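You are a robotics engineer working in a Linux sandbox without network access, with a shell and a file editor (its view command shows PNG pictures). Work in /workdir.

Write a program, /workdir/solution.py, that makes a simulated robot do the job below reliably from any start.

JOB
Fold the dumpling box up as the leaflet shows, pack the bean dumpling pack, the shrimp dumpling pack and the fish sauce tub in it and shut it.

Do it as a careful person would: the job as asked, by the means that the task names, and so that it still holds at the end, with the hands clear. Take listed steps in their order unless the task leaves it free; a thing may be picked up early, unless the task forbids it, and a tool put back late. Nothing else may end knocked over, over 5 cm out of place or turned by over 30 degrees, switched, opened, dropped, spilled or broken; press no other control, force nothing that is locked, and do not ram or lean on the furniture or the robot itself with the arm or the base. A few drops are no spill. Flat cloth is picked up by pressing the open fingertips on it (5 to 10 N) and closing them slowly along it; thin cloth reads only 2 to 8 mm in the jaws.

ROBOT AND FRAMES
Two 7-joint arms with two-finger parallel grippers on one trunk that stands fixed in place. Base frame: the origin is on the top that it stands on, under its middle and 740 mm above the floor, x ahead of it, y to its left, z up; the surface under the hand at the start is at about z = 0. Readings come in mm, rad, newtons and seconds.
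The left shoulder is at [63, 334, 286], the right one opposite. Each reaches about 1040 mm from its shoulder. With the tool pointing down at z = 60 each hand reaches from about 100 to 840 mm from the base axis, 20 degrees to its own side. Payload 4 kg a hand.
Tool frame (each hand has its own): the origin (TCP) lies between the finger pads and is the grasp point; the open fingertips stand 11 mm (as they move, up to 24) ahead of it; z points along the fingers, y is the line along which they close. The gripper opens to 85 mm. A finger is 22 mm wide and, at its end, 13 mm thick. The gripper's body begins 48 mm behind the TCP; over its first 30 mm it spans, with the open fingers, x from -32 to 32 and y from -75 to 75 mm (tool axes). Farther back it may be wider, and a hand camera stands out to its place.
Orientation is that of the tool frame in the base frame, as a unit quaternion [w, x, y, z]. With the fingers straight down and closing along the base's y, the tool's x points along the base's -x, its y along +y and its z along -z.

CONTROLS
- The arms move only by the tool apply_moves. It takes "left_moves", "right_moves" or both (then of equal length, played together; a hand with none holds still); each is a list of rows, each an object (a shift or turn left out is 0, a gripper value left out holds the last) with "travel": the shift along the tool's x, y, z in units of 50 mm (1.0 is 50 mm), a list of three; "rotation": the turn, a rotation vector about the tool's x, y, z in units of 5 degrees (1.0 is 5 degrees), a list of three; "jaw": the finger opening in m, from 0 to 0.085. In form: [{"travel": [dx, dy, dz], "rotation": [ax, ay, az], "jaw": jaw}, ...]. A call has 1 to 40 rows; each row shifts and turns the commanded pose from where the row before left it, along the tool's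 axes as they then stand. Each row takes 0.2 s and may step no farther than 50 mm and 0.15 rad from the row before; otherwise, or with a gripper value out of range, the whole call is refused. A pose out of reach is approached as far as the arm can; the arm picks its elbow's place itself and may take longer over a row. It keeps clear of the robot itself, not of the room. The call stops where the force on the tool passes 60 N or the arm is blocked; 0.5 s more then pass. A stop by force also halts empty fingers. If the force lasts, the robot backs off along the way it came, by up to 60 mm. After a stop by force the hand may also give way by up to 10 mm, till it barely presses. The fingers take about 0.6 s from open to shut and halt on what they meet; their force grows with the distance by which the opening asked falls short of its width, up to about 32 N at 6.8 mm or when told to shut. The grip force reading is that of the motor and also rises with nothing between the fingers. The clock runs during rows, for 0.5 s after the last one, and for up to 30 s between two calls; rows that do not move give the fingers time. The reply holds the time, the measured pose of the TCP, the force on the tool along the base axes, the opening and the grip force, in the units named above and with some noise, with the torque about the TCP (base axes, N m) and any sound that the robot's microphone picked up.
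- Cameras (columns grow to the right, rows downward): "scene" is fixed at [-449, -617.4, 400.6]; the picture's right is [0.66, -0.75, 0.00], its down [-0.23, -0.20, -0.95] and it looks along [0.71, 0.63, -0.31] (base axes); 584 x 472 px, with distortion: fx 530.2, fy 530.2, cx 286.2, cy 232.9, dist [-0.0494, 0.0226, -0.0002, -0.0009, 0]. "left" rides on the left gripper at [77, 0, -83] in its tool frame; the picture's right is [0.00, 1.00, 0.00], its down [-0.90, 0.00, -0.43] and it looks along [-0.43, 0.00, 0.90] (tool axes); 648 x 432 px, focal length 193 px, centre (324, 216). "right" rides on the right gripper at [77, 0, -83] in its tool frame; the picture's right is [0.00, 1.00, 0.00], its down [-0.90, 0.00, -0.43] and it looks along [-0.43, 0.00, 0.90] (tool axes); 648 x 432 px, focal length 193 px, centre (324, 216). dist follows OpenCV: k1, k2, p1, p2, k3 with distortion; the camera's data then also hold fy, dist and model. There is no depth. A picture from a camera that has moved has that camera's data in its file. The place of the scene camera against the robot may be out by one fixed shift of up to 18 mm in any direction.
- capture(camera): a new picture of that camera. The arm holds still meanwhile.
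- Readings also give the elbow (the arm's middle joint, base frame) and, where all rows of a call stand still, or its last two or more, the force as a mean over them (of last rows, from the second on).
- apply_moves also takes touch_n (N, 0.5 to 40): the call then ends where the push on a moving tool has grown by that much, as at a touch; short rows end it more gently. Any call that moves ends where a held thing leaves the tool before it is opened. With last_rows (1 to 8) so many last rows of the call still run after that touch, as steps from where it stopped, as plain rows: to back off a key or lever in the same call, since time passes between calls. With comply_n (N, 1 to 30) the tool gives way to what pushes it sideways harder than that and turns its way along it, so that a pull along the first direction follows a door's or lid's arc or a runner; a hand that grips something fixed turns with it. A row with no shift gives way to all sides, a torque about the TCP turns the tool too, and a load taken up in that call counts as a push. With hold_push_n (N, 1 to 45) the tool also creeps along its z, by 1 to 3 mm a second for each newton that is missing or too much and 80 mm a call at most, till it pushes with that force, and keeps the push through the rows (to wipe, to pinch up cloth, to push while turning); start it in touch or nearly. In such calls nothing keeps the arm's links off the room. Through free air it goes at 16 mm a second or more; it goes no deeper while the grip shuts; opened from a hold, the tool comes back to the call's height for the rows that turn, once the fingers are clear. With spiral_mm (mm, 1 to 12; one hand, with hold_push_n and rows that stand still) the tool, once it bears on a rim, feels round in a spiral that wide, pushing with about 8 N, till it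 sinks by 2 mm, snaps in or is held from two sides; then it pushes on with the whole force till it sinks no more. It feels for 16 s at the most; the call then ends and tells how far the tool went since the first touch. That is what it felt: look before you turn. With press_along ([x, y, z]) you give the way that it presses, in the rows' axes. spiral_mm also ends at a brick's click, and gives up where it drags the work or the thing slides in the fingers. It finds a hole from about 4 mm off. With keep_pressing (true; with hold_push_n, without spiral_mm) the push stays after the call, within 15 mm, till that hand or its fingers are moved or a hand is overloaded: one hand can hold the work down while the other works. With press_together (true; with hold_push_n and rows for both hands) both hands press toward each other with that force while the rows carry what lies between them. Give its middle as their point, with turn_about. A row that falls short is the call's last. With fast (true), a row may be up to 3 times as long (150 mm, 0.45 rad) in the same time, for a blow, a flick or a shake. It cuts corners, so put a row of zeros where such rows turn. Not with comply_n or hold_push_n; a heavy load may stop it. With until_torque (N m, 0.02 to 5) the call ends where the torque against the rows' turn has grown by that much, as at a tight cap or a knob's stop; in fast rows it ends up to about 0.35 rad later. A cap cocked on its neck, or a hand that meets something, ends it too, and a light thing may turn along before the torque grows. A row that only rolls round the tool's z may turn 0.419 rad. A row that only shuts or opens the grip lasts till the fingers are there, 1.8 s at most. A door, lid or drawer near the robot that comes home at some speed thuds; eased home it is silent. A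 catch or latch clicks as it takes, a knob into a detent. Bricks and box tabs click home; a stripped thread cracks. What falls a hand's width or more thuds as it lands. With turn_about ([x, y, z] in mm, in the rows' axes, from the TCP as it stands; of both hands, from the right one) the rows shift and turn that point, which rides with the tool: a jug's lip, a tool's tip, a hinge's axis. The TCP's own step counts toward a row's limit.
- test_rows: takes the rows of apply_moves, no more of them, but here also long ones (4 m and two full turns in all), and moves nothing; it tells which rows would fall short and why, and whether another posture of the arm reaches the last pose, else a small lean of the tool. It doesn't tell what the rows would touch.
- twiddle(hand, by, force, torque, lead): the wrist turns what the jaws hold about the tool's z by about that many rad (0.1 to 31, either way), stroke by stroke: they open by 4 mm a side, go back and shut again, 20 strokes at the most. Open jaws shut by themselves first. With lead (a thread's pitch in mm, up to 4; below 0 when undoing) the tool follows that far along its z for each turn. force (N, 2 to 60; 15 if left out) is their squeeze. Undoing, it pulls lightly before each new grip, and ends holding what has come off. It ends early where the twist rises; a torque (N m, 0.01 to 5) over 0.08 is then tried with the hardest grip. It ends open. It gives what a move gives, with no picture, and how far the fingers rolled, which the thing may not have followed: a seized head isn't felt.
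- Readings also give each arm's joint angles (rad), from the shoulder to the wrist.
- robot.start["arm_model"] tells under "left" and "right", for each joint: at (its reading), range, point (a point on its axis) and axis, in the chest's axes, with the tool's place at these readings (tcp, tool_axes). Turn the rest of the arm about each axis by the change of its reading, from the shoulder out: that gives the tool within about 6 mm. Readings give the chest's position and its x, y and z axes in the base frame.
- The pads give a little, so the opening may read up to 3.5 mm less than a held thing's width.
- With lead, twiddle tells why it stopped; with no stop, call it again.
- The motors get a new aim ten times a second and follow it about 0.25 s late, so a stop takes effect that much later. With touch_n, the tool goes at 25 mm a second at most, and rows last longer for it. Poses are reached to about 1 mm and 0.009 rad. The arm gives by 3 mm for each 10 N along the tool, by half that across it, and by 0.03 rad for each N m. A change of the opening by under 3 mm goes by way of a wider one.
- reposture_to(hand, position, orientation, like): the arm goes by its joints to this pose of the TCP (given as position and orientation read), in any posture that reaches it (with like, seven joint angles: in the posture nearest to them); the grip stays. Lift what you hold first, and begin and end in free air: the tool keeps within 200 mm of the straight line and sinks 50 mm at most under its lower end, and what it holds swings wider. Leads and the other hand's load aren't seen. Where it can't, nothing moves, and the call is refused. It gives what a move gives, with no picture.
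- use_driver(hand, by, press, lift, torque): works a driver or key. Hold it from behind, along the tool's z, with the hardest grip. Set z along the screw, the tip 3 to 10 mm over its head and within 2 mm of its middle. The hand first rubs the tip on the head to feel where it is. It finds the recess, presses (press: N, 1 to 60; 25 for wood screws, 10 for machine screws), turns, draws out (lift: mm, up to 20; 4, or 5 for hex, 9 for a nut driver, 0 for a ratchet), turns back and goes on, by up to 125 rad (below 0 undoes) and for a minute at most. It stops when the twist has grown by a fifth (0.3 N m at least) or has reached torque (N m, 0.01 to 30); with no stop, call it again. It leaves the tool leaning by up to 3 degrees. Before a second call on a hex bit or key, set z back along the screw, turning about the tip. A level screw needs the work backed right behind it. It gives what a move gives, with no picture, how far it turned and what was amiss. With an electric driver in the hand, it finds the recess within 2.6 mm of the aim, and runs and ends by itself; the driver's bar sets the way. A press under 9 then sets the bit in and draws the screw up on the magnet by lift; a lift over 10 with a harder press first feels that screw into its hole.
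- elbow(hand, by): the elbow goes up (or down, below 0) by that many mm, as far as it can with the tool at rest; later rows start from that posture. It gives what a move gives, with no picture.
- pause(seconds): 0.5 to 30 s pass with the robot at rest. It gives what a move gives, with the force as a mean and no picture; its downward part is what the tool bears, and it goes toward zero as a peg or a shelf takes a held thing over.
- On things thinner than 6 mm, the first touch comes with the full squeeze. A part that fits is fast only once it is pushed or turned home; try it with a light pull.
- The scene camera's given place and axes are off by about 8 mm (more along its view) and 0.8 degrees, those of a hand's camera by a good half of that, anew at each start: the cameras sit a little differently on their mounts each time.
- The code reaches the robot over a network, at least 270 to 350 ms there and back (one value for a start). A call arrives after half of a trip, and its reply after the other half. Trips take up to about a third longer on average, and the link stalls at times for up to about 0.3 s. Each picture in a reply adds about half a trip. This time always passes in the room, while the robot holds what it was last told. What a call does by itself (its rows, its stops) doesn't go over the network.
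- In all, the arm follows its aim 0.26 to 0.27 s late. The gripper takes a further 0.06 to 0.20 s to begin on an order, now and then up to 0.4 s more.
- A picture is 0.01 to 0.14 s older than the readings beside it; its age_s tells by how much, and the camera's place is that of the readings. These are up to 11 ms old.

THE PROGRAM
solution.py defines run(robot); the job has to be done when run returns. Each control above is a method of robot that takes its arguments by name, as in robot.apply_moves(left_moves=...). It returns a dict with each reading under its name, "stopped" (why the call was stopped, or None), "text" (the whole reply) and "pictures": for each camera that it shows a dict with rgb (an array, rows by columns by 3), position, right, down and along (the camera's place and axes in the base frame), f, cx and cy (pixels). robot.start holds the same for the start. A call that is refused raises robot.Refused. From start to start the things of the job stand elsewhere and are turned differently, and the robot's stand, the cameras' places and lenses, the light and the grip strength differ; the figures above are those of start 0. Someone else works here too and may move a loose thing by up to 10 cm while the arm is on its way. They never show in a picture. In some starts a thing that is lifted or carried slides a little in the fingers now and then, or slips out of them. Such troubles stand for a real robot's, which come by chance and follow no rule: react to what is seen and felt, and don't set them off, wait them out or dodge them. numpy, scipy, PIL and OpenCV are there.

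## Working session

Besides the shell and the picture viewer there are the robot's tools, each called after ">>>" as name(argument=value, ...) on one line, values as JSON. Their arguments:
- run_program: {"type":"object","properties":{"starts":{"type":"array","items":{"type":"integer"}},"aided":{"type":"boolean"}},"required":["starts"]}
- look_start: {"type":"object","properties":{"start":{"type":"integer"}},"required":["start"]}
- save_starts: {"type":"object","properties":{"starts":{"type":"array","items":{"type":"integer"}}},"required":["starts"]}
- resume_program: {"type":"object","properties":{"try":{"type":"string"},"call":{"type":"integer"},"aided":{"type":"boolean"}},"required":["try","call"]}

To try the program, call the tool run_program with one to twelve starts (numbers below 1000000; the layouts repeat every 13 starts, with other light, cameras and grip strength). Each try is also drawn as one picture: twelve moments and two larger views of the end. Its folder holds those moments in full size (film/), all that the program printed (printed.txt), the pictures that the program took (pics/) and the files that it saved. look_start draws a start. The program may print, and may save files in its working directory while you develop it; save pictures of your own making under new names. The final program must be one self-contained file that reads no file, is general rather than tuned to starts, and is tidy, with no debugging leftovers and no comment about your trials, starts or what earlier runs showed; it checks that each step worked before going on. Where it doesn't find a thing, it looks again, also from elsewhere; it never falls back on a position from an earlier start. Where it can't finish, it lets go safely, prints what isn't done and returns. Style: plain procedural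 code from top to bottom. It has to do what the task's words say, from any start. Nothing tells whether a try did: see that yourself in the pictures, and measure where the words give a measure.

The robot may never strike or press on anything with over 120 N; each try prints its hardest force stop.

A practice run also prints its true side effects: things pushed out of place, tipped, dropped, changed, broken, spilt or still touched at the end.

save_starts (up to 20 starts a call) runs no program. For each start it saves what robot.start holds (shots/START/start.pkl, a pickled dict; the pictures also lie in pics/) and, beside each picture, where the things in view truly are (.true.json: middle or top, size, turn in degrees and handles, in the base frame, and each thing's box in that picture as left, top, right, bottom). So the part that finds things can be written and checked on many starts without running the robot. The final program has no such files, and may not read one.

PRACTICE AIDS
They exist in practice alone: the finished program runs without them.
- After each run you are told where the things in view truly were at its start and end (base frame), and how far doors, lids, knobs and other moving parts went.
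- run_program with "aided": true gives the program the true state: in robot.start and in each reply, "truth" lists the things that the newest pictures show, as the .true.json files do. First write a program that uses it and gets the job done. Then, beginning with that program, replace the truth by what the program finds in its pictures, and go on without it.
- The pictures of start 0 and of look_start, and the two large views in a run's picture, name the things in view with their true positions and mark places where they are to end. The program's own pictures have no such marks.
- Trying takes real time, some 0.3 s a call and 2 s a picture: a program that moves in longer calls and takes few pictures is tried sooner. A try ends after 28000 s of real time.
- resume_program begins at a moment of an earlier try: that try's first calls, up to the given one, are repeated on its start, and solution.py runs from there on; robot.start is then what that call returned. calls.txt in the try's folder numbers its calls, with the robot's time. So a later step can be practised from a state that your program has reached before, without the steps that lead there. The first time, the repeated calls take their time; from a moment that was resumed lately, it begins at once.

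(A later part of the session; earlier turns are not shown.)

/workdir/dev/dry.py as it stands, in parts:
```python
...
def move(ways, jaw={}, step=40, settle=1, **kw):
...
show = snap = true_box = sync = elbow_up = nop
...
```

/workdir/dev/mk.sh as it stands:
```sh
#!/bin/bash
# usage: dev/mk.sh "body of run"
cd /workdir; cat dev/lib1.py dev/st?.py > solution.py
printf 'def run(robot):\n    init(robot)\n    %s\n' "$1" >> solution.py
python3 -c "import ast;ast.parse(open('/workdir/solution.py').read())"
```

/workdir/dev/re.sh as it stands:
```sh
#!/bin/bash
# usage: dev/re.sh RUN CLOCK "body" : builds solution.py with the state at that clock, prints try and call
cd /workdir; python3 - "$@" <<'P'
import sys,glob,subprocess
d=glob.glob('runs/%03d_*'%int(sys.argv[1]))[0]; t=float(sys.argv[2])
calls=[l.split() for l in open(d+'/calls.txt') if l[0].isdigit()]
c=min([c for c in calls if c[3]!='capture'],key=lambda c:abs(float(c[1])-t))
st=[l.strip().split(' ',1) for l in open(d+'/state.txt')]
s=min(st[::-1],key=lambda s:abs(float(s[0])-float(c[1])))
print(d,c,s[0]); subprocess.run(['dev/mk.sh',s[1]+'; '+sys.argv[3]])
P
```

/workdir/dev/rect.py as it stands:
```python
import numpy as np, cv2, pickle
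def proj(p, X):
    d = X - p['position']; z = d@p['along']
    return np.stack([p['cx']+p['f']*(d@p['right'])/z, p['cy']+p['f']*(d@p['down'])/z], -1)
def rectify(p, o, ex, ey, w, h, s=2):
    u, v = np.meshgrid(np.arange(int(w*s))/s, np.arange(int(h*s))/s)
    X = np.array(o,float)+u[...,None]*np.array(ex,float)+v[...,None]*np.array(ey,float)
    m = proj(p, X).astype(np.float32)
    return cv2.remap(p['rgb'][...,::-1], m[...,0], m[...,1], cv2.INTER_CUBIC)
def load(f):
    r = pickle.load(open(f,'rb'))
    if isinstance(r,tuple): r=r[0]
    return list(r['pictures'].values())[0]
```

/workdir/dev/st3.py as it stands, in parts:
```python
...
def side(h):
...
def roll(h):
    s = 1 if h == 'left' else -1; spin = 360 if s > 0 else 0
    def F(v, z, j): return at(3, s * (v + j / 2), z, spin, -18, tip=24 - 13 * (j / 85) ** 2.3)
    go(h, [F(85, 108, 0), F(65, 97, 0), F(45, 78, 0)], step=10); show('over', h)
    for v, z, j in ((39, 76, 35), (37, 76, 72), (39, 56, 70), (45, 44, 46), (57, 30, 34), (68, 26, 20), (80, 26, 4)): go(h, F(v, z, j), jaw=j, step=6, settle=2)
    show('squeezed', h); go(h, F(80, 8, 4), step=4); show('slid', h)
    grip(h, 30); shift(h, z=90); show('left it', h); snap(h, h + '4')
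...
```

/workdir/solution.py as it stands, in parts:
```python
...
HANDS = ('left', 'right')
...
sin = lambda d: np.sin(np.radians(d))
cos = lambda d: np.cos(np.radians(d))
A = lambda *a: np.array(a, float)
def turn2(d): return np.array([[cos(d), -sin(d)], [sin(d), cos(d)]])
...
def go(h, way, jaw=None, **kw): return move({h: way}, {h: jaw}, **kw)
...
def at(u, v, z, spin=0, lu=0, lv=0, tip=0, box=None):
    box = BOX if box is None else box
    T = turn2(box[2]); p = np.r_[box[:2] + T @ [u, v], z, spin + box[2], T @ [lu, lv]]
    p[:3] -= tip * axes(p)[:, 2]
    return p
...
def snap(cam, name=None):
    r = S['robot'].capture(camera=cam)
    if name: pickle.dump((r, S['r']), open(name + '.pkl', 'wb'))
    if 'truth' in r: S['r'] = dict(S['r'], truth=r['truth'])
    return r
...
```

View /workdir/start0/pics/000_scene.png

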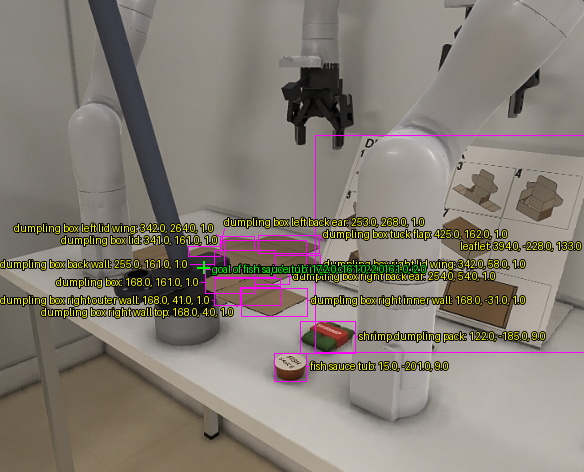

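```bash
cd /workdir; ls runs; ls runs/032_start0 runs/032_start0/film; cat runs/032_start0/printed.txt | cut -c1-260; cat dev/m.py; nproc; free -g
```

```text
002_start0
003_start0
004_start0
005_start0
006_start0
007_start0
008_start0
009_start0
010_start0
011_start0
012_start0
013_start0
014_start0
015_start0
016_start0
017_start0
018_start0
019_start0
020_start4
021_start4
022_start0
023_start0
024_start0
025_start0
026_start0
027_start0
028_start0
029_start0
030_start0
031_start0
032_start0
033_start0
034_start0
runs/032_start0:
a.pkl
calls.txt
film
film.png
pics
printed.txt
solution.py
state.txt

runs/032_start0/film:
00_340s.png
01_340s.png
02_358s.png
03_358s.png
04_358s.png
05_358s.png
06_379s.png
07_379s.png
08_379s.png
09_379s.png
10_379s.png
11_379s.png
pad 66 z22 j22 90 97 69 g22.0 0.6 [-0.3  0.8  0.2] 
pad 80 z22 j5 90 74 106 g6.1 3.8 [ 0.4 -0.1  0.1] 
pad 80 z17 j5 90 82 98 g6.1 4.1 [-0.4  0.1  4.5] 
pad 80 z12 j5 90 86 95 g6.1 4.1 [-0.2 -1.   4.4] 
pad 80 z8 j5 90 87 94 g6.1 3.9 [-0.4 -2.4  4.9] 
pad 71 z12 j22 90 86 93 g22.2 0.0 [0.  0.3 0.1] 
left it t358 bw=90 fw=90 lbe=92 lfe=172 rfe=90 riw=93 row=90 rwt=86 ([445.0, 345.0, 1.0], 0.0, 0) | r [ -1.9 -82.9 104.7] e[ 2.3 -0.9  0.4] F[0.4 0.5 0.9] g30.3 q[-0.5  0.9  1.7] 
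hold t374 bw=90 fw=90 lbe=92 lfe=172 rfe=90 riw=93 row=90 rwt=86 ([446.0, 345.0, 1.0], 0.0, 0) | l [-51.   59.   53.1] e[-1.5  1.   1.1] F[-3.6  0.   2. ] g7.7 q[ 0.   2.2 -0.9] | r [-53.3 -54.2  51.1] e[-2.8  0.8 -0.9] F[-4.1 -1.5  0.7] g2.2 q[ 0.3  0.9 -2.4]
x t379 bw=90 fw=90 lbe=92 lfe=104 rfe=90 riw=93 row=90 rwt=86 tf=1 ([446.0, 345.0, 1.0], 0.0, 0) 
import sys; sys.path.insert(0,'/workdir/dev')
from rect import *
import glob
d=glob.glob('/workdir/runs/%03d_*'%int(sys.argv[1]))[0]
names=sys.argv[2].split(',')
ims=[]
for n in names:
    im=load(f'{d}/{n}.pkl')['rgb'][...,::-1].copy()
    im=cv2.resize(im,(648,432)) if im.shape[0]==432 else np.pad(cv2.resize(im,(534,432)),((0,0),(0,114),(0,0)))
    im=(255*(im/255.)**0.7).astype(np.uint8)
    cv2.putText(im,n,(5,22),0,0.8,(0,0,255),2); ims.append(im)
c=3 if len(ims) not in (1,2,4) else min(2,len(ims))
while len(ims)%c: ims.append(ims[0]*0)
cv2.imwrite('/workdir/tmp/a.png',np.vstack([np.hstack(ims[i:i+c]) for i in range(0,len(ims),c)]))
2
               total        used        free      shared  buff/cache   available
Mem:               3           0           3           0           0           3
Swap:              0           0           0
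```

View /workdir/runs/032_start0/film/11_379s.png

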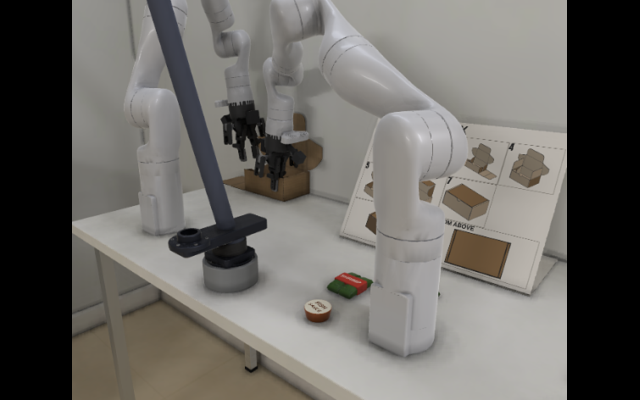

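```bash
cd /workdir; for r in 027 028 033 034; do echo == $r; cat runs/${r}_start0/printed.txt | cut -c1-230; done; grep -n "def side" -A25 runs/027_start0/solution.py; grep -n "def side" -A22 runs/033_start0/solution.py
```

```text
== 027
 edge 3.5 5.8 z-0.5 u-52.7 t301 bw=89 fw=90 lbe=92 lfe=172 rbe=90 rfe=104 ([446.0, 344.0, 2.0], 0.0, 1) | l [-50.8  58.5  53.1] e[-1.3  0.5  1.1] F[-3.  -0.6  1.4] g7.6 q[ 0.   2.2 -0.9] | r [ -64.4 -132.8   24. ] e[-4.7  1.7  0.5
 lift t304 bw=90 fw=90 lbe=92 lfe=172 rbe=90 rfe=104 row=4 ([445.0, 345.0, 1.0], 0.0, 0) | r [ -59.8 -125.6   54.4] e[-0.1  0.6 -0.1] F[ 0.4 -0.1 -0.7] g0.0 q[-0.7  1.   1.8] 
free t306 bw=90 fw=90 lbe=92 lfe=172 rbe=90 rfe=104 row=4 ([445.0, 345.0, 1.0], 0.0, 0) 
under t314 bw=90 fw=90 lbe=92 lfe=172 rfe=104 row=4 ([446.0, 345.0, 1.0], 0.0, 0) | r [ -59.9 -200.9   23.9] e[-1.6  0.2 -0.6] F[-4.8 -1.   3.6] g0.0 q[-0.7  1.3  1.7] 
 up t316 bw=90 fw=90 lbe=92 lfe=172 rfe=104 row=19 ([446.0, 345.0, 1.0], 0.0, 0) | r [ -61.8 -194.9   49.4] e[-1.4  0.3  0. ] F[-3.6 -0.2 -0.8] g0.0 q[-0.6  1.4  1.6] 
 up t318 bw=90 fw=90 lbe=92 lfe=172 rfe=104 riw=4 row=32 rwt=5 ([446.0, 345.0, 1.0], 0.0, 0) | r [ -63.7 -181.8   71.4] e[-1.2  0.7  0.3] F[-2.5  0.2 -0.6] g0.0 q[-0.5  1.5  1.4] 
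 up t320 bw=90 fw=90 lbe=92 lfe=172 rfe=104 riw=7 row=48 rwt=8 ([446.0, 345.0, 1.0], 0.0, 0) | r [ -58.9 -164.9   89.8] e[ 1.2 -0.9 -0.5] F[-0.4 -0.5 -0.8] g0.0 q[-0.5  1.4  1.4] 
 up t323 bw=90 fw=90 lbe=92 lfe=172 rfe=104 riw=7 row=67 rwt=7 ([445.0, 345.0, 1.0], 0.0, 0) | r [ -52.4 -136.5  116. ] e[ 0.5 -1.4 -0.3] F[-0.1 -0.5  1. ] g0.0 q[-0.5  1.3  1.5] 
 up t325 bw=90 fw=90 lbe=92 lfe=172 rbe=90 rfe=104 riw=5 row=86 rwt=5 ([445.0, 345.0, 1.0], 0.0, 0) | r [-42.8 -99.7 128.8] e[-0.3  1.  -2. ] F[-0.5  0.3 -0.7] g0.0 q[-0.6  1.   1.6] 
roll 72 108 0 t329 fw=90 lbe=92 lfe=172 rbe=90 rfe=103 riw=7 row=90 rwt=8 ([445.0, 345.0, 1.0], 0.0, 0) | r [ -3.5 -86.6 130.1] e[ 0.9 -1.6 -0.7] F[-0.3 -0.5  0.2] g0.0 q[-0.6  0.9  1.7] 
roll 52 97 0 t331 fw=90 lbe=92 lfe=172 rbe=99 rfe=103 riw=14 row=90 rwt=37 ([445.0, 346.0, 1.0], 0.0, 0) | r [ -3.2 -65.5 118.9] e[ 1.2 -0.5 -0.9] F[ 0.1 -1.4  0.4] g0.0 q[-0.6  0.7  1.7] 
roll 35 76 0 t334 fw=90 lbe=92 lfe=172 rbe=96 rfe=103 riw=10 row=90 rwt=77 ([445.0, 346.0, 1.0], 0.0, 0) | r [ -3.4 -47.5  98.3] e[ 1.   0.5 -0.5] F[ 0.3 -0.1  0.7] g0.0 q[-0.6  0.6  1.8] 
roll 28 72 48 t336 fw=90 lbe=92 lfe=172 rbe=92 rfe=103 riw=9 row=82 rwt=90 ([446.0, 346.0, 1.0], 0.0, 0) | r [ -2.  -64.8  93. ] e[1.3 0.2 1.5] F[-0.9 -0.   2.7] g48.8 q[-0.5  0.8  1.7] 
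roll 30 58 46 t338 fw=90 lbe=92 lfe=172 rbe=106 rfe=107 riw=4 row=91 rwt=100 ([446.0, 346.0, 1.0], 0.0, 0) | r [  0.3 -69.3  85.5] e[ 3.7 -3.3  7.7] F[-2.3 -7.2 12.8] g48.8 q[-0.5  0.8  1.7] 
roll 34 45 42 t340 fw=90 lbe=92 lfe=172 rbe=106 rfe=106 riw=31 row=91 rwt=86 ([446.0, 347.0, 1.0], 0.0, 0) | r [  2.  -72.9  81.2] e[ 5.6 -4.9 15.8] F[ -4.1 -16.4  23.9] g48.8 q[-0.5  0.8  1.7] 
roll 46 30 30 t342 bw=90 fw=90 lbe=92 lfe=172 rbe=93 rfe=93 riw=61 row=90 rwt=102 ([446.0, 351.0, 1.0], 0.0, 0) | r [  7.9 -80.4  62.3] e[12.  -6.4 10.6] F[  4.7 -14.   13.5] g46.9 q[-0.5  0.9  1.7] 
roll 60 25 16 t343 bw=90 fw=90 lbe=92 lfe=172 rbe=93 rfe=93 riw=61 row=90 rwt=102 ([445.0, 350.0, 1.0], 0.0, 0) | r [  6.9 -81.9  61.3] e[11.2 -0.9 13.7] F[ 7.  -5.1 15.2] g47.6 q[-0.5  0.9  1.6] 
roll 70 25 0 t345 bw=90 fw=90 lbe=92 lfe=172 rbe=93 rfe=93 riw=61 row=90 rwt=102 ([445.0, 350.0, 1.0], 0.0, 0) | r [  6.4 -82.6  61.4] e[10.8  0.4 13.6] F[ 6.3 -3.1 15.5] g47.6 q[-0.5  0.9  1.6] 
== 028
roll 72 108 0 t328 bw=90 fw=90 lbe=92 lfe=172 rbe=90 rfe=103 riw=7 row=90 rwt=9 ([445.0, 345.0, 1.0], 0.0, 0) | r [ -3.6 -85.9 130.3] e[ 0.8 -0.9 -0.5] F[ 0.4 -0.6  0.1] g0.1 q[-0.5  0.8  1.7] 
roll 52 97 0 t330 bw=90 fw=90 lbe=92 lfe=172 rbe=100 rfe=103 riw=13 row=90 rwt=37 ([446.0, 346.0, 1.0], 0.0, 0) | r [ -3.3 -65.5 118.9] e[ 1.1 -0.5 -0.9] F[-0.4 -0.8  0.8] g0.1 q[-0.5  0.7  1.7] 
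roll 32 78 0 t333 bw=90 fw=90 lbe=92 lfe=172 rbe=95 rfe=103 riw=11 row=90 rwt=75 ([445.0, 346.0, 1.0], 0.0, 0) | r [ -3.4 -45.1 100.2] e[ 1.  -0.1 -0.6] F[-0.4 -0.1  0.9] g0.1 q[-0.5  0.6  1.8] 
roll 26 76 35 t334 bw=90 fw=90 lbe=92 lfe=172 rbe=92 rfe=103 riw=10 row=85 rwt=84 ([445.0, 346.0, 1.0], 0.0, 0) | r [ -3.  -56.2  97.2] e[ 0.9  0.3 -0. ] F[-0.2 -0.   0.2] g34.8 q[-0.5  0.7  1.7] 
roll 24 76 72 t336 bw=90 fw=90 lbe=92 lfe=172 rbe=92 rfe=103 riw=8 row=84 rwt=86 ([445.0, 345.0, 1.0], 0.0, 0) | r [ -0.5 -72.8  90.1] e[ 1.2  0.2 -0.3] F[0.2 0.  0.2] g71.9 q[-0.6  0.8  1.7] 
roll 26 56 70 t338 bw=90 fw=90 lbe=92 lfe=172 rbe=92 rfe=105 riw=40 row=86 rwt=75 ([445.0, 345.0, 1.0], 0.0, 0) | r [ -0.9 -73.1  71.2] e[0.9 0.9 0.3] F[-0.9  0.8  2.4] g70.5 q[-0.6  0.8  1.7] 
roll 32 44 46 t340 bw=90 fw=90 lbe=92 lfe=172 rbe=92 rfe=94 riw=62 row=87 rwt=68 ([445.0, 345.0, 1.0], 0.0, 0) | r [ -2.3 -67.7  64.3] e[1.1 0.3 0.5] F[0.3 0.3 0.7] g46.3 q[-0.5  0.8  1.7] 
roll 44 30 34 t342 bw=90 fw=90 lbe=92 lfe=172 rbe=92 rfe=92 riw=64 row=89 rwt=88 ([445.0, 345.0, 1.0], 0.0, 0) | r [ -2.7 -73.7  51.3] e[ 1.2  0.3 -0. ] F[ 0.1  0.7 -0.1] g33.6 q[-0.5  0.9  1.6] 
roll 58 25 20 t344 bw=90 fw=90 lbe=92 lfe=172 rbe=90 rfe=90 riw=72 row=89 rwt=95 ([445.0, 344.0, 1.0], 0.0, 0) | r [ -2.8 -79.8  48.2] e[1.5 1.2 0.8] F[-0.1  2.3  0. ] g19.9 q[-0.5  0.9  1.6] 
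roll 69 25 0 t345 bw=90 fw=90 lbe=92 lfe=172 rbe=90 rfe=90 riw=110 row=90 rwt=70 ([446.0, 345.0, 1.0], 0.0, 0) | r [ -2.4 -82.6  49.3] e[ 2.  -0.6  1.5] F[-0.9 -1.9  3.2] g6.4 q[-0.5  0.9  1.6] 
shut t347 bw=90 fw=90 lbe=92 lfe=172 rbe=90 rfe=90 riw=110 row=90 rwt=70 ([446.0, 345.0, 1.0], 0.0, 0) | r [ -2.4 -82.6  49.3] e[ 2.  -0.6  1.5] F[-0.9 -1.9  3.3] g6.4 q[-0.5  0.9  1.6] 
left it t351 bw=90 fw=90 lbe=92 lfe=172 rbe=89 rfe=89 riw=61 row=51 rwt=50 ([445.0, 345.0, 1.0], 0.0, 0) | r [ -0.1 -80.3 118.4] e[4.3 1.7 0.6] F[-0.2  0.5 -0.8] g29.8 q[-0.6  0.8  1.7] 
hold t371 bw=88 fw=91 lbe=92 lfe=172 rbe=119 rfe=140 riw=77 row=54 rwt=40 ([443.0, 343.0, 2.0], -1.0, 1) | l [-52.4  58.3  52.9] e[-2.9  0.3  0.9] F[-6.2 -0.2  1.4] g7.6 q[ 0.   2.2 -0.9] | r [-50.6 -52.9  59.6] e[-0.1  2.1  7.6] 
 edge 2.8 6.4 z-2.4 u-54.0 t395 bw=88 fw=90 lbe=92 lfe=104 rfe=134 riw=76 row=54 rwt=40 ([443.0, 343.0, 2.0], -1.0, 1) | l [-65.5 134.5  23.9] e[-4.5 -0.   2.3] F[-6.4  0.1  5. ] g0.0 q[ 0.4  2.2 -2.1] | r [-47.2 -53.7  59.2] e[0.
 lift t397 bw=88 fw=90 lbe=92 lfe=104 rfe=134 riw=76 row=54 rwt=40 ([443.0, 343.0, 2.0], -1.0, 1) | l [-61.5 127.2  53.5] e[-0.5  1.1  0.9] F[ 0.1 -0.6  0.1] g0.0 q[ 0.5  2.2 -2.2] 
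free t398 bw=88 fw=90 lbe=92 lfe=104 rfe=134 riw=76 row=54 rwt=40 ([443.0, 343.0, 2.0], -1.0, 1) 
under t407 bw=88 fw=90 lfe=104 l=1 rfe=133 riw=76 row=54 rwt=40 ([443.0, 343.0, 2.0], -1.0, 1) | l [-60.2 201.2  25.1] e[-3.4 -0.   0.6] F[-3.9  1.3  0.1] g0.0 q[ 0.4  2.  -2. ] 
 up t409 bw=88 fw=90 lfe=104 low=2 l=1 rfe=133 riw=76 row=54 rwt=40 ([443.0, 343.0, 2.0], -1.0, 1) | l [-63.7 194.3  50.6] e[-2.  -0.8  1.2] F[-1.  -0.9  0.6] g0.0 q[ 0.3  2.2 -1.9] 
 up t411 bw=88 fw=90 lfe=104 low=2 l=1 rfe=133 riw=76 row=54 rwt=40 ([443.0, 343.0, 2.0], -1.0, 1) | l [-64.8 182.8  72.9] e[-1.   0.3  1.8] F[ 0.  -0.1  0.3] g0.0 q[-0.1  2.3 -1.5] 
 up t413 bw=88 fw=90 lfe=104 low=2 l=1 rfe=133 riw=76 row=54 rwt=41 ([443.0, 343.0, 2.0], -1.0, 1) | l [-62.9 164.6  91.2] e[-1.4  0.7  0.9] F[-0.8 -0.5  0.4] g0.0 q[-0.4  2.4 -1.4] 
 up t416 bw=88 fw=90 lbe=92 lfe=104 low=2 rfe=133 riw=76 row=54 rwt=41 ([443.0, 343.0, 2.0], -1.0, 1) | l [-56.3 134.2 117.2] e[-2.  -0.8  0.9] F[ 0.6 -0.1 -0.7] g0.0 q[-0.1  2.4 -1.7] 
 up t418 bw=88 fw=90 lbe=92 lfe=104 low=2 l=1 rfe=133 riw=76 row=54 rwt=41 ([443.0, 343.0, 2.0], -1.0, 1) | l [-46.5 102.4 132.1] e[-2.7  1.8  1.3] F[ 0.2 -0.5 -0.3] g0.0 q[ 0.1  2.3 -2.1] 
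roll 72 108 0 t422 bw=88 fw=90 lbe=92 lfe=104 l=1 rbe=124 rfe=133 riw=76 row=54 rwt=41 ([443.0, 343.0, 2.0], -1.0, 1) | l [ -4.8  85.5 131. ] e[-0.4  0.5  0.2] F[-0. -0. -0.] g0.0 q[ 0.2  2.3 -2.3] 
roll 52 97 0 t424 bw=88 fw=90 lbe=92 lfe=104 l=1 rbe=124 rfe=133 riw=76 row=54 rwt=41 ([443.0, 343.0, 2.0], -1.0, 1) | l [ -3.6  66.2 120.1] e[0.9 1.2 0.3] F[-0.2 -0.2  0.2] g0.0 q[ 0.2  2.3 -2.3] 
roll 32 78 0 t426 bw=88 fw=90 lbe=92 lfe=104 low=2 l=1 rbe=124 rfe=133 riw=76 row=54 rwt=41 ([443.0, 343.0, 2.0], -1.0, 1) | l [ -4.9  44.7 102.2] e[-0.5 -0.3  1.4] F[0.1 0.3 0. ] g0.0 q[ 0.1  2.3 -2.3] 
roll 26 76 35 t428 bw=88 fw=90 lbe=92 lfe=104 low=2 l=1 rbe=124 rfe=133 riw=76 row=54 rwt=41 ([443.0, 343.0, 2.0], 0.0, 1) | l [-5.  56.2 98.2] e[-1.1 -0.3  1. ] F[ 0.   0.  -0.2] g34.8 q[ 0.1  2.3 -2.2] 
roll 24 76 72 t430 bw=88 fw=90 lbe=92 lfe=104 low=2 l=1 rbe=124 rfe=133 riw=76 row=54 rwt=41 ([443.0, 343.0, 2.0], 0.0, 1) | l [-3.8 73.1 91.5] e[-2.1  0.2  1.1] F[0.2 0.  0.1] g71.9 q[ 0.   2.3 -2.2] 
roll 26 56 70 t432 bw=88 fw=90 lbe=92 lfe=104 low=2 rbe=124 rfe=133 riw=76 row=54 rwt=41 ([443.0, 343.0, 2.0], 0.0, 1) | l [-2.6 74.2 73.1] e[-0.7  0.2  2.2] F[ 0.1 -0.1 -0.1] g70.1 q[-0.1  2.3 -2.1] 
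roll 32 44 46 t434 bw=88 fw=90 lbe=92 lfe=104 low=2 l=1 rbe=124 rfe=133 riw=76 row=54 rwt=41 ([443.0, 343.0, 2.0], 0.0, 1) | l [-4.8 67.5 65.4] e[-1.3 -0.4  1.6] F[0.4 0.  0. ] g45.8 q[-0.2  2.3 -2.1] 
roll 44 30 34 t436 bw=88 fw=90 lbe=92 lfe=104 low=2 rbe=124 rfe=133 riw=76 row=54 rwt=41 ([443.0, 343.0, 2.0], 0.0, 1) | l [-4.8 74.2 51.7] e[-0.9  0.2  0.4] F[0.2 0.1 0.3] g34.1 q[-0.2  2.3 -2.1] 
roll 58 25 20 t437 bw=88 fw=90 lbe=92 lfe=102 low=2 rbe=124 rfe=133 riw=76 row=54 rwt=41 ([443.0, 343.0, 2.0], 0.0, 1) | l [-5.  80.5 48.4] e[-0.7 -0.5  1. ] F[0.1 0.3 0.1] g20.0 q[-0.2  2.3 -2.1] 
roll 69 25 0 t439 bw=88 fw=89 lbe=91 lfe=91 low=2 rbe=124 rfe=133 riw=76 row=54 rwt=41 ([443.0, 343.0, 2.0], 0.0, 1) | l [-5.1 82.1 48.7] e[-0.7  0.1  0.9] F[-0.1  0.6 -0.2] g1.8 q[-0.2  2.3 -2.1] 
shut t441 bw=88 fw=89 lbe=91 lfe=91 low=2 rbe=124 rfe=133 riw=76 row=54 rwt=41 ([443.0, 343.0, 2.0], 0.0, 1) | l [-5.1 82.1 48.7] e[-0.7  0.1  0.9] F[-0.3  1.  -0.1] g1.8 q[-0.2  2.3 -2.1] 
left it t444 bw=88 fw=89 lbe=91 lfe=91 low=2 l=2 rbe=124 rfe=133 riw=76 row=54 rwt=41 ([443.0, 343.0, 2.0], 0.0, 1) | l [ -3.9  83.9 119.6] e[0.6 1.9 1.8] F[0.3 0.4 0.6] g30.2 q[ 0.1  2.3 -2.3] 
== 033
 edge 2.7 4.4 z0.5 u-49.2 t304 bw=91 fw=89 lbe=92 lfe=172 rfe=104 ([446.0, 344.0, 3.0], 0.0, 1) | l [-50.9  57.7  55.7] e[-1.4 -0.3 -0.3] F[-2.5  0.2 -0.5] g7.6 q[ 0.   2.2 -0.9] | r [ -60.2 -196.1   23.8] e[-1.5  0.4 -0.7] F[-4.4
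 up t307 bw=92 fw=88 lbe=92 lfe=172 low=5 rfe=103 row=43 rwt=45 ([445.0, 351.0, 10.0], 0.0, 5) | r [ -60.9 -123.7  129.7] e[-20.4 -23.   -9.9] F[-27.1 -26.2   0.3] g0.0 q[-0.6  1.   1.6] 
STOP {'right': array([440.6, 299. , 100.8,   0. , -18. ,   0. ])} stopped in row 7 (right hand): the arm was blocked; the commanded pose is now the measured one ['stopped in row 7 (right hand): the arm was blocked; the commanded p
== 034
 edge 2.5 5.2 z1.1 u-53.3 t304 bw=91 fw=89 lbe=92 lfe=172 rbe=90 rfe=104 ([446.0, 344.0, 3.0], 0.0, 1) | l [-50.9  57.7  55.7] e[-1.4 -0.3 -0.3] F[-2.6 -0.1 -0.6] g7.6 q[ 0.   2.2 -0.9] | r [ -64.3 -138.    24. ] e[-3.3  0.5 -1.1]
free t307 bw=90 fw=90 lbe=92 lfe=172 rbe=90 rfe=104 ([445.0, 344.0, 1.0], 0.0, 0) 
under t312 bw=90 fw=90 lbe=92 lfe=172 rfe=104 ([445.0, 344.0, 1.0], 0.0, 0) | r [ -65.1 -200.2   27.4] e[ 0.1  0.2 -1.6] F[-0.6 -0.3  0. ] g0.0 q[0.2 1.9 0.4] 
 up t316 bw=90 fw=90 lbe=92 lfe=172 rbe=90 rfe=104 ([445.0, 344.0, 1.0], 0.0, 0) | r [ -41.4 -101.   142.9] e[ 1.  -0.3 -0.5] F[ 0.   0.2 -0.2] g0.0 q[-0.4  1.   1.7] 
over t319 bw=90 fw=90 lbe=92 lfe=172 rbe=90 rfe=104 tf=1 ([445.0, 344.0, 1.0], 0.0, 0) | r [ -4.1 -44.6  99.8] e[ 0.3  0.4 -1. ] F[-0.2 -0.3  0.8] g0.0 q[-0.4  0.6  1.8] 
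squeezed t332 bw=90 fw=90 lbe=92 lfe=172 rbe=92 rfe=94 ([445.0, 344.0, 1.0], 0.0, 0) | r [ -4.  -80.7  48.7] e[ 0.4  1.3 -0.1] F[-0.1 -0.1 -0.4] g3.6 q[-0.3  0.9  1.7] 
slid t334 bw=90 fw=90 lbe=92 lfe=172 rbe=92 rfe=93 ([445.0, 344.0, 1.0], 0.0, 0) | r [ -3.8 -80.5  31. ] e[0.6 1.5 0.2] F[ 0.1 -0.7 -0.9] g3.6 q[-0.3  0.9  1.7] 
left it t338 bw=90 fw=90 lbe=92 lfe=172 rbe=92 rfe=93 tf=1 ([445.0, 344.0, 1.0], 0.0, 0) | r [ -4.4 -80.1 120.3] e[ 0.   1.9 -0.5] F[ 0.2 -0.4 -0.2] g29.8 q[-0.4  0.8  1.8] 
hold t354 bw=90 fw=90 lbe=92 lfe=172 rbe=92 rfe=93 ([446.0, 344.0, 1.0], 0.0, 0) | l [-51.   58.7  52.7] e[-1.5  0.7  0.7] F[-3.8  1.2  3.3] g7.6 q[ 0.   2.2 -0.9] | r [-53.4 -54.3  53.9] e[-2.9  0.7  1.9] F[-7.4 -2.4  2.4] g2.2 q
 edge 1.2 5.4 z-1.9 u-54.3 t375 bw=90 fw=89 lbe=92 lfe=104 rbe=92 rfe=93 ([446.0, 345.0, 2.0], 0.0, 0) | l [-65.3 138.7  24. ] e[-4.3  0.2  1.9] F[-5.4  0.5  3.9] g0.0 q[ 0.4  2.2 -2.1] | r [-54.7 -54.6  55.3] e[-3.2  1.4 -0.7] F[
free t378 bw=90 fw=90 lbe=92 lfe=104 rbe=92 rfe=93 ([446.0, 345.0, 1.0], 0.0, 0) 
under t383 bw=90 fw=90 lfe=104 rbe=92 rfe=93 ([446.0, 345.0, 1.0], 0.0, 0) | l [-66.4 200.   30.2] e[-1.2 -0.4  1.2] F[0.1 0.3 0.4] g0.0 q[-0.9  2.3 -0.8] 
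 up t387 bw=90 fw=90 lbe=92 lfe=104 rbe=92 rfe=93 ([446.0, 345.0, 1.0], 0.0, 0) | l [-44.2 100.9 144.1] e[-1.8  0.2  0.7] F[-0.3 -1.   0.6] g0.0 q[ 0.   2.3 -2.3] 
over t391 bw=90 fw=90 lbe=92 lfe=104 rbe=92 rfe=93 tf=1 ([446.0, 345.0, 1.0], 0.0, 0) | l [ -6.8  44.7 102.5] e[-2.4 -0.3  1.7] F[-1.4  0.2  0. ] g0.0 q[ 0.   2.3 -2.5] 
squeezed t403 bw=90 fw=90 lbe=92 lfe=94 rbe=92 rfe=93 ([446.0, 345.0, 1.0], 0.0, 0) | l [-5.1 81.1 50.3] e[-0.7 -0.9  1.5] F[-0.2 -0.  -0. ] g4.0 q[-0.2  2.3 -2.3] 
slid t405 bw=90 fw=90 lbe=92 lfe=92 rbe=92 rfe=93 ([446.0, 345.0, 1.0], 0.0, 0) | l [-6.1 81.7 31.7] e[-1.7 -0.3  0.9] F[ 0.1  0.7 -0.1] g4.0 q[-0.3  2.3 -2.3] 
left it t409 bw=90 fw=90 lbe=92 lfe=92 rbe=92 rfe=93 tf=1 ([446.0, 345.0, 1.0], 0.0, 0) | l [ -5.7  79.3 122.2] e[-1.3 -2.7  1.4] F[0.7 0.1 0.4] g29.6 q[ 0.   2.3 -2.5] 
free t414 bw=67 fw=76 lbe=92 lfe=92 l=4 rbe=92 rfe=93 ([409.0, 343.0, 11.0], 0.0, 11) 
204:def side(h):
205-    s = 1 if h == 'left' else -1; spin = 360 if s > 0 else 0
206-    go(h, at(-100, s * 160, 130, 270 * s), jaw=0); go(h, at(-100, s * 160, 130, spin))
207-    z = 0; U = -53.5
208-    def P(th, push=0, dz=0): return at(U + push - 11, s * (85.5 + 62 * cos(th) - 13), z + 62 * sin(th) + dz, spin, tip=24)
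209-    go(h, P(0, -7, 10), settle=2); go(h, P(0, -7), step=5, settle=0)
210-    f = bear(h, A(0, 0, -1), 2.5, 0.5); z += AIM[h][2] - P(0)[2]
211-    go(h, P(0, 0), step=4, settle=0)
212-    f2 = bear(h, A(1, 0, 0), 7.5, 3.5, 10); U += (AIM[h] - P(0, 4))[0]
213-    show(' edge %.1f %.1f z%.1f u%.1f' % (f, f2, z, U), 'left', 'right')
214-    go(h, [P(t, 4) for t in range(5, 31, 5)], step=6, settle=0); show(' lift', h)
215-    go(h, P(30, -25)); show('free')
216-    def Q(th, d):
217-        lean = np.interp(th, [10, 40, 60, 88], [0, 22, 22, 18]); r = np.interp(th, [50, 88], [105, 120])
218-        return at(U + d - 11 * cos(lean), s * (85.5 + r * cos(th) + 11), max(1 + r * sin(th), 10.5) - 11 * sin(lean), spin, -lean, tip=14)
219-    go(h, [Q(15, -15), Q(5, -8)], settle=2); go(h, Q(5, 0), step=4); f = bear(h, A(1, 0, 0), 5, 3, 10); show('under', h)
220-    for a in (20, 35, 50, 70, 88):
221-        go(h, [Q(t, np.interp(t, [35, 55, 70, 88], [5, 9, 15, 25])) for t in (a - 10, a - 5, a)], step=8); show(' up', h)
222-    snap('scene', h + '1'); snap(h, h + '2')
223-def roll(h):
224-    s = 1 if h == 'left' else -1; spin = 360 if s > 0 else 0
225-    def F(v, z, j): go(h, at(3, s * (v + 13 + j / 2), z, spin, -18, tip=24 - 13 * (j / 85) ** 2.3), jaw=j, step=6, settle=2); show('roll %d %d %d' % (v, z, j), h)
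226-    for v, z, j in ((72, 108, 0), (52, 97, 0), (35, 76, 0), (28, 72, 48), (30, 58, 46), (34, 45, 42), (46, 30, 30), (60, 25, 16), (70, 25, 0)): F(v, z, j)
227-    snap('scene', h + '3'); snap(h, h + '4')
228-def run(robot):
229-    init(robot)
207:def side(h):
208-    s = 1 if h == 'left' else -1; spin = 360 if s > 0 else 0; other = HANDS[s > 0]
209-    go(h, at(-100, s * 160, 130, 270 * s), jaw=0); go(h, at(-100, s * 160, 130, spin))
210-    U = -53.5
211-    def Q(th, d, dz=0):
212-        lean = np.interp(th, [5, 35, 60, 88], [0, 22, 22, 18]); r = np.interp(th, [50, 88], [100, 120]); out = np.interp(th, [5, 35, 65, 88], [0, 9, 9, 0])
213-        return at(U + d - 11 * cos(lean), s * (85.5 + r * cos(th) + 11), 5 + dz + r * sin(th) - 11 * sin(lean), spin, -lean, s * out, tip=19)
214-    shift(other, z=4)
215-    go(h, Q(0, -8, 10), settle=2); go(h, Q(0, -8), step=5, settle=0)
216-    f = bear(h, A(0, 0, -1), 2, 0.5, 3); z = AIM[h][2] - Q(0, 0)[2]
217-    go(h, Q(0, 0, z), step=4, settle=0)
218-    f2 = bear(h, A(1, 0, 0), 5.5, 3.5, 10); U += (measured(h) - Q(0, 0))[0]
219-    show(' edge %.1f %.1f z%.1f u%.1f' % (f, f2, z, U), 'left', 'right')
220-    go(h, [Q(t, np.interp(t, [0, 35, 55, 70, 88], [4, 6, 9, 15, 25]), z * max(0, 1 - t / 40)) for t in range(8, 89, 8)], step=20); show(' up', h)
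221-    shift(other, z=-4)
222-def roll(h):
223-    s = 1 if h == 'left' else -1; spin = 360 if s > 0 else 0
224-    def F(v, z, j): return at(3, s * (v + j / 2), z, spin, -18, tip=24 - 13 * (j / 85) ** 2.3)
225-    go(h, [F(85, 108, 0), F(65, 97, 0), F(45, 78, 0)], step=10); show('over', h)
226-    for v, z, j in ((39, 76, 35), (37, 76, 72), (39, 56, 70), (45, 44, 46), (57, 30, 34), (68, 26, 20), (80, 26, 4)): go(h, F(v, z, j), jaw=j, step=6, settle=2)
227-    show('squeezed', h); go(h, F(80, 8, 4), step=4); show('slid', h)
228-    grip(h, 30); shift(h, z=90); show('left it', h); snap(h, h + '4')
229-def hold(h):
```

```bash
cd /workdir; python3 - <<'P'
s=open('dev/st3.py').read()
a=s.index('def side(h):'); b=s.index('def roll(h):')
new='''def side(h):
    s = 1 if h == 'left' else -1; spin = 360 if s > 0 else 0; other = HANDS[s > 0]
    go(h, at(-100, s * 160, 130, 270 * s), jaw=0); go(h, at(-100, s * 160, 130, spin))
    level = AIM[other].copy()
    def tipped(b):
        q = turn2(b) @ A(85.5 + s * (level[1] - BOX[1]), level[2])
        return A(level[0] - 3, BOX[1] + s * (q[0] - 85.5), q[1], level[3], level[4], level[5] - s * b)
    def Q(th, d=0):
        lean = np.interp(th, [50, 88], [26, 18]); r = np.interp(th, [40, 88], [100, 122]); out = np.interp(th, [40, 75], [8 * (s > 0), 0])
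        depth = np.interp(th, [45, 88], [10, 14]) + d
        p = at(-49.5 + depth - 11 * cos(lean), s * (85.5 + r * cos(th) + 14), r * sin(th) - 10 / np.tan(np.radians(26)) - 11 * sin(lean), spin, -lean, s * out, tip=24)
        return p
    go(other, [tipped(0), tipped(5), tipped(10)], step=8); show('tipped', other); snap('scene', h + '1')
    go(h, [Q(35, -35), Q(19, -25)]); go(h, Q(19), step=10); show('under', h); snap(h, h + '2')
    move({h: [Q(25), Q(31)], other: [tipped(5), tipped(0)]}, step=8); go(other, level); show('level', h, other)
    go(h, [Q(t) for t in range(40, 65, 8)], step=14); show(' up', h)
    go(h, [Q(t) for t in range(72, 89, 8)], step=14); show(' up', h); snap(h, h + '3')
'''
open('dev/st3.py','w').write(s[:a]+new+s[b:])
P
cat dev/dry.py; cat runs/034_start0/solution.py | tail -3; head -3 runs/034_start0/state.txt
```

```text
"""dry run: python3 dev/dry.py "body" -> prints moves with small clearance"""
import sys, glob, inspect
exec(open('/workdir/dev/lib1.py').read())
for f in sorted(glob.glob('/workdir/dev/st?.py')): exec(compile(open(f).read(), f[-6:], 'exec'))
def boxes(j):
    a = 24 - 13 * (j / 85) ** 2.3
    return [(-11, 11, j/2+13, a-38, a), (-14, 14, j/2+30, -48, a-38), (-20, 20, 63+12*j/85, -95, -48), (35, 97, 20, -115, -68), (0, 78, 46, -195, -160)]
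CYL = [(38, -150, -72), (45, -345, -150)]
def cloud(j):
    P = []
    for x0, x1, y, z0, z1 in boxes(j):
        P += [(x, yy, z) for x in np.linspace(x0, x1, 4) for yy in np.linspace(-y, y, 9) for z in np.linspace(z0, z1, 4)]
    for r, z0, z1 in CYL: P += [(r*cos(t), r*sin(t), z) for t in range(0, 360, 20) for z in np.arange(z0, z1+1, 19.5)]
    return np.array(P)
def dist(P, j):
    D = []
    for x0, x1, y, z0, z1 in boxes(j):
        q = np.abs(P - [(x0+x1)/2, 0, (z0+z1)/2]) - [(x1-x0)/2, y, (z1-z0)/2]; D.append(np.linalg.norm(np.maximum(q, 0), axis=1) + np.minimum(q.max(1), 0))
    for r, z0, z1 in CYL:
        q = np.c_[np.hypot(P[:, 0], P[:, 1]) - r, np.abs(P[:, 2] - (z0+z1)/2) - (z1-z0)/2]; D.append(np.linalg.norm(np.maximum(q, 0), axis=1) + np.minimum(q.max(1), 0))
    return np.min(D)
LEAF = [285, -18]; LIM = 12
def check(poses):
    out = {}; W = {h: cloud(JAW[h]) @ axes(p).T + p[:3] for h, p in poses.items()}
    out['hands'] = dist((W['left'] - poses['right'][:3]) @ axes(poses['right']), JAW['right'])
    for h, P in W.items():
        p = poses[h]; side = 1 if h == 'left' else -1
        out[h[0]+'-wall'] = WALL - P[:, 0].max()
        out[h[0]+'-col'] = (np.hypot(P[:, 0] - 60, P[:, 1] - 330) - 50).min()
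        out[h[0]+'-mast'] = np.maximum(np.hypot(np.maximum(P[:, 0] - 30, 0), P[:, 1]) - 40, P[:, 2] - 120).min()
        out[h[0]+'-leaf'] = np.max([P[:, 1] - LEAF[1], (LEAF[0] + P[:, 2] * 0.577 - P[:, 0]) * 0.866, P[:, 2] - 265], axis=0).min()
        w = p[:3] - 310 * axes(p)[:, 2] - [60, 330 * side, 286]; az = np.degrees(np.arctan2(w[1], w[0]))
        out[h[0]+'-near'] = np.linalg.norm(w) - 260; out[h[0]+'-far'] = 735 - np.linalg.norm(w)
        out[h[0]+'-j7'] = 190 - abs(side * (p[3] - az) - 180)
        out[h[0]+'-tab'] = P[:, 2].min() + 18
    return out
def move(ways, jaw={}, step=40, settle=1, **kw):
    ways = {h: np.vstack([AIM[h], w]) for h, w in ways.items()}; worst = {}
    for h in ways:
        if jaw.get(h) is not None: JAW[h] = jaw[h]
    for i in range(len(next(iter(ways.values()))) - 1):
        for t in (0.25, 0.5, 0.75, 1):
            for h, w in ways.items(): AIM[h] = w[i] + t * (w[i+1] - w[i])
            for k, v in check(AIM).items():
                if k == 'hands' or k[0] in [h[0] for h in ways]: worst[k] = min(worst.get(k, 1e9), v)
    bad = {k: round(v) for k, v in worst.items() if v < LIM}
    if bad: print([f'{f.filename}:{f.lineno}' for f in inspect.stack() if f.filename.startswith('st')][::-1], bad)
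    return {'stopped': None}
def posture(h, p): go(h, p)
def bear(h, d, n, first=0, most=8): go(h, AIM[h] + np.r_[d, 0, 0, 0] * min(first, 3)); return n
def nop(*a, **k): pass
show = snap = true_box = sync = elbow_up = nop
def measured(h): return AIM[h]
def force(h): return np.zeros(3)
AIM.update(left=A(350, 330, 260, 180, 0, 0), right=A(260, -100, 280, -180, 0, 0)); JAW.update(left=0, right=85)
exec(sys.argv[1])
def run(robot):
    init(robot)
    AIM.update(left=A(395.5, 402.0, 52.0, 270.0, -1.5, 8.0), right=A(392.0, 288.0, 122.0, -270.0, -1.5, -8.0)); JAW.update({'left': 0.0, 'right': 40.0}); BOX[:] = [445.0, 344.0, 0.0]; snap('right'); true_box(); side('right'); roll('right'); hold('right'); let_go('left'); snap('left'); true_box(); side('left'); roll('left'); let_go('right'); snap('right','a'); snap('scene','b'); show('free')
281.3 AIM.update(left=A(395.5, 402.0, 52.0, 270.0, -1.5, 8.0), right=A(392.0, 288.0, 122.0, -270.0, -1.5, -8.0)); JAW.update({'left': 0.0, 'right': 40.0}); BOX[:] = [445.0, 344.0, 0.0]
283.5 AIM.update(left=A(395.5, 402.0, 52.0, 270.0, -1.5, 8.0), right=A(345.0, 184.0, 130.0, -270.0, 0.0, 0.0)); JAW.update({'left': 0.0, 'right': 0.0}); BOX[:] = [445.0, 344.0, 0.0]
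283.5 AIM.update(left=A(395.5, 402.0, 52.0, 270.0, -1.5, 8.0), right=A(345.0, 184.0, 130.0, -270.0, 0.0, 0.0)); JAW.update({'left': 0.0, 'right': 0.0}); BOX[:] = [445.0, 344.0, 0.0]
```

```bash
cd /workdir; python3 dev/dry.py "BOX[:]=446,345,0; LEAF[:]=285,67; AIM.update(left=A(395.5, 402.0, 52.0, 270.0, -1.5, 8.0), right=A(392.0, 288.0, 122.0, -270.0, -1.5, -8.0)); JAW.update({'left': 0.0, 'right': 40.0}); side('right'); roll('right'); hold('right'); let_go('left'); side('left'); roll('left')"; dev/re.sh 26 281.3 "snap('right'); true_box(); side('right'); roll('right'); hold('right'); let_go('left'); snap('left'); true_box(); side('left'); roll('left'); let_go('right'); snap('right','a'); snap('scene','b'); show('free')"; tail -2 solution.py
```

```text
['st3.py:31'] {'hands': 11}
runs/026_start0 ['128', '281.5', 's', 'apply_moves'] 281.5
    init(robot)
    AIM.update(left=A(395.5, 402.0, 52.0, 270.0, -1.5, 8.0), right=A(392.0, 288.0, 52.0, -270.0, -1.5, -8.0)); JAW.update({'left': 0.0, 'right': 40.0}); BOX[:] = [446.0, 345.0, 0.0]; snap('right'); true_box(); side('right'); roll('right'); hold('right'); let_go('left'); snap('left'); true_box(); side('left'); roll('left'); let_go('right'); snap('right','a'); snap('scene','b'); show('free')
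```

```bash
cd /workdir; dev/re.sh 26 283 "snap('right'); true_box(); side('right'); roll('right'); hold('right'); let_go('left'); snap('left'); true_box(); side('left'); roll('left'); let_go('right'); snap('right','a'); snap('scene','b'); show('free')"; tail -1 solution.py | cut -c1-150
```

```text
runs/026_start0 ['129', '282.9', 's', 'apply_moves'] 282.9
    AIM.update(left=A(395.5, 402.0, 52.0, 270.0, -1.5, 8.0), right=A(392.0, 288.0, 122.0, -270.0, -1.5, -8.0)); JAW.update({'left': 0.0, 'right': 40.0
```

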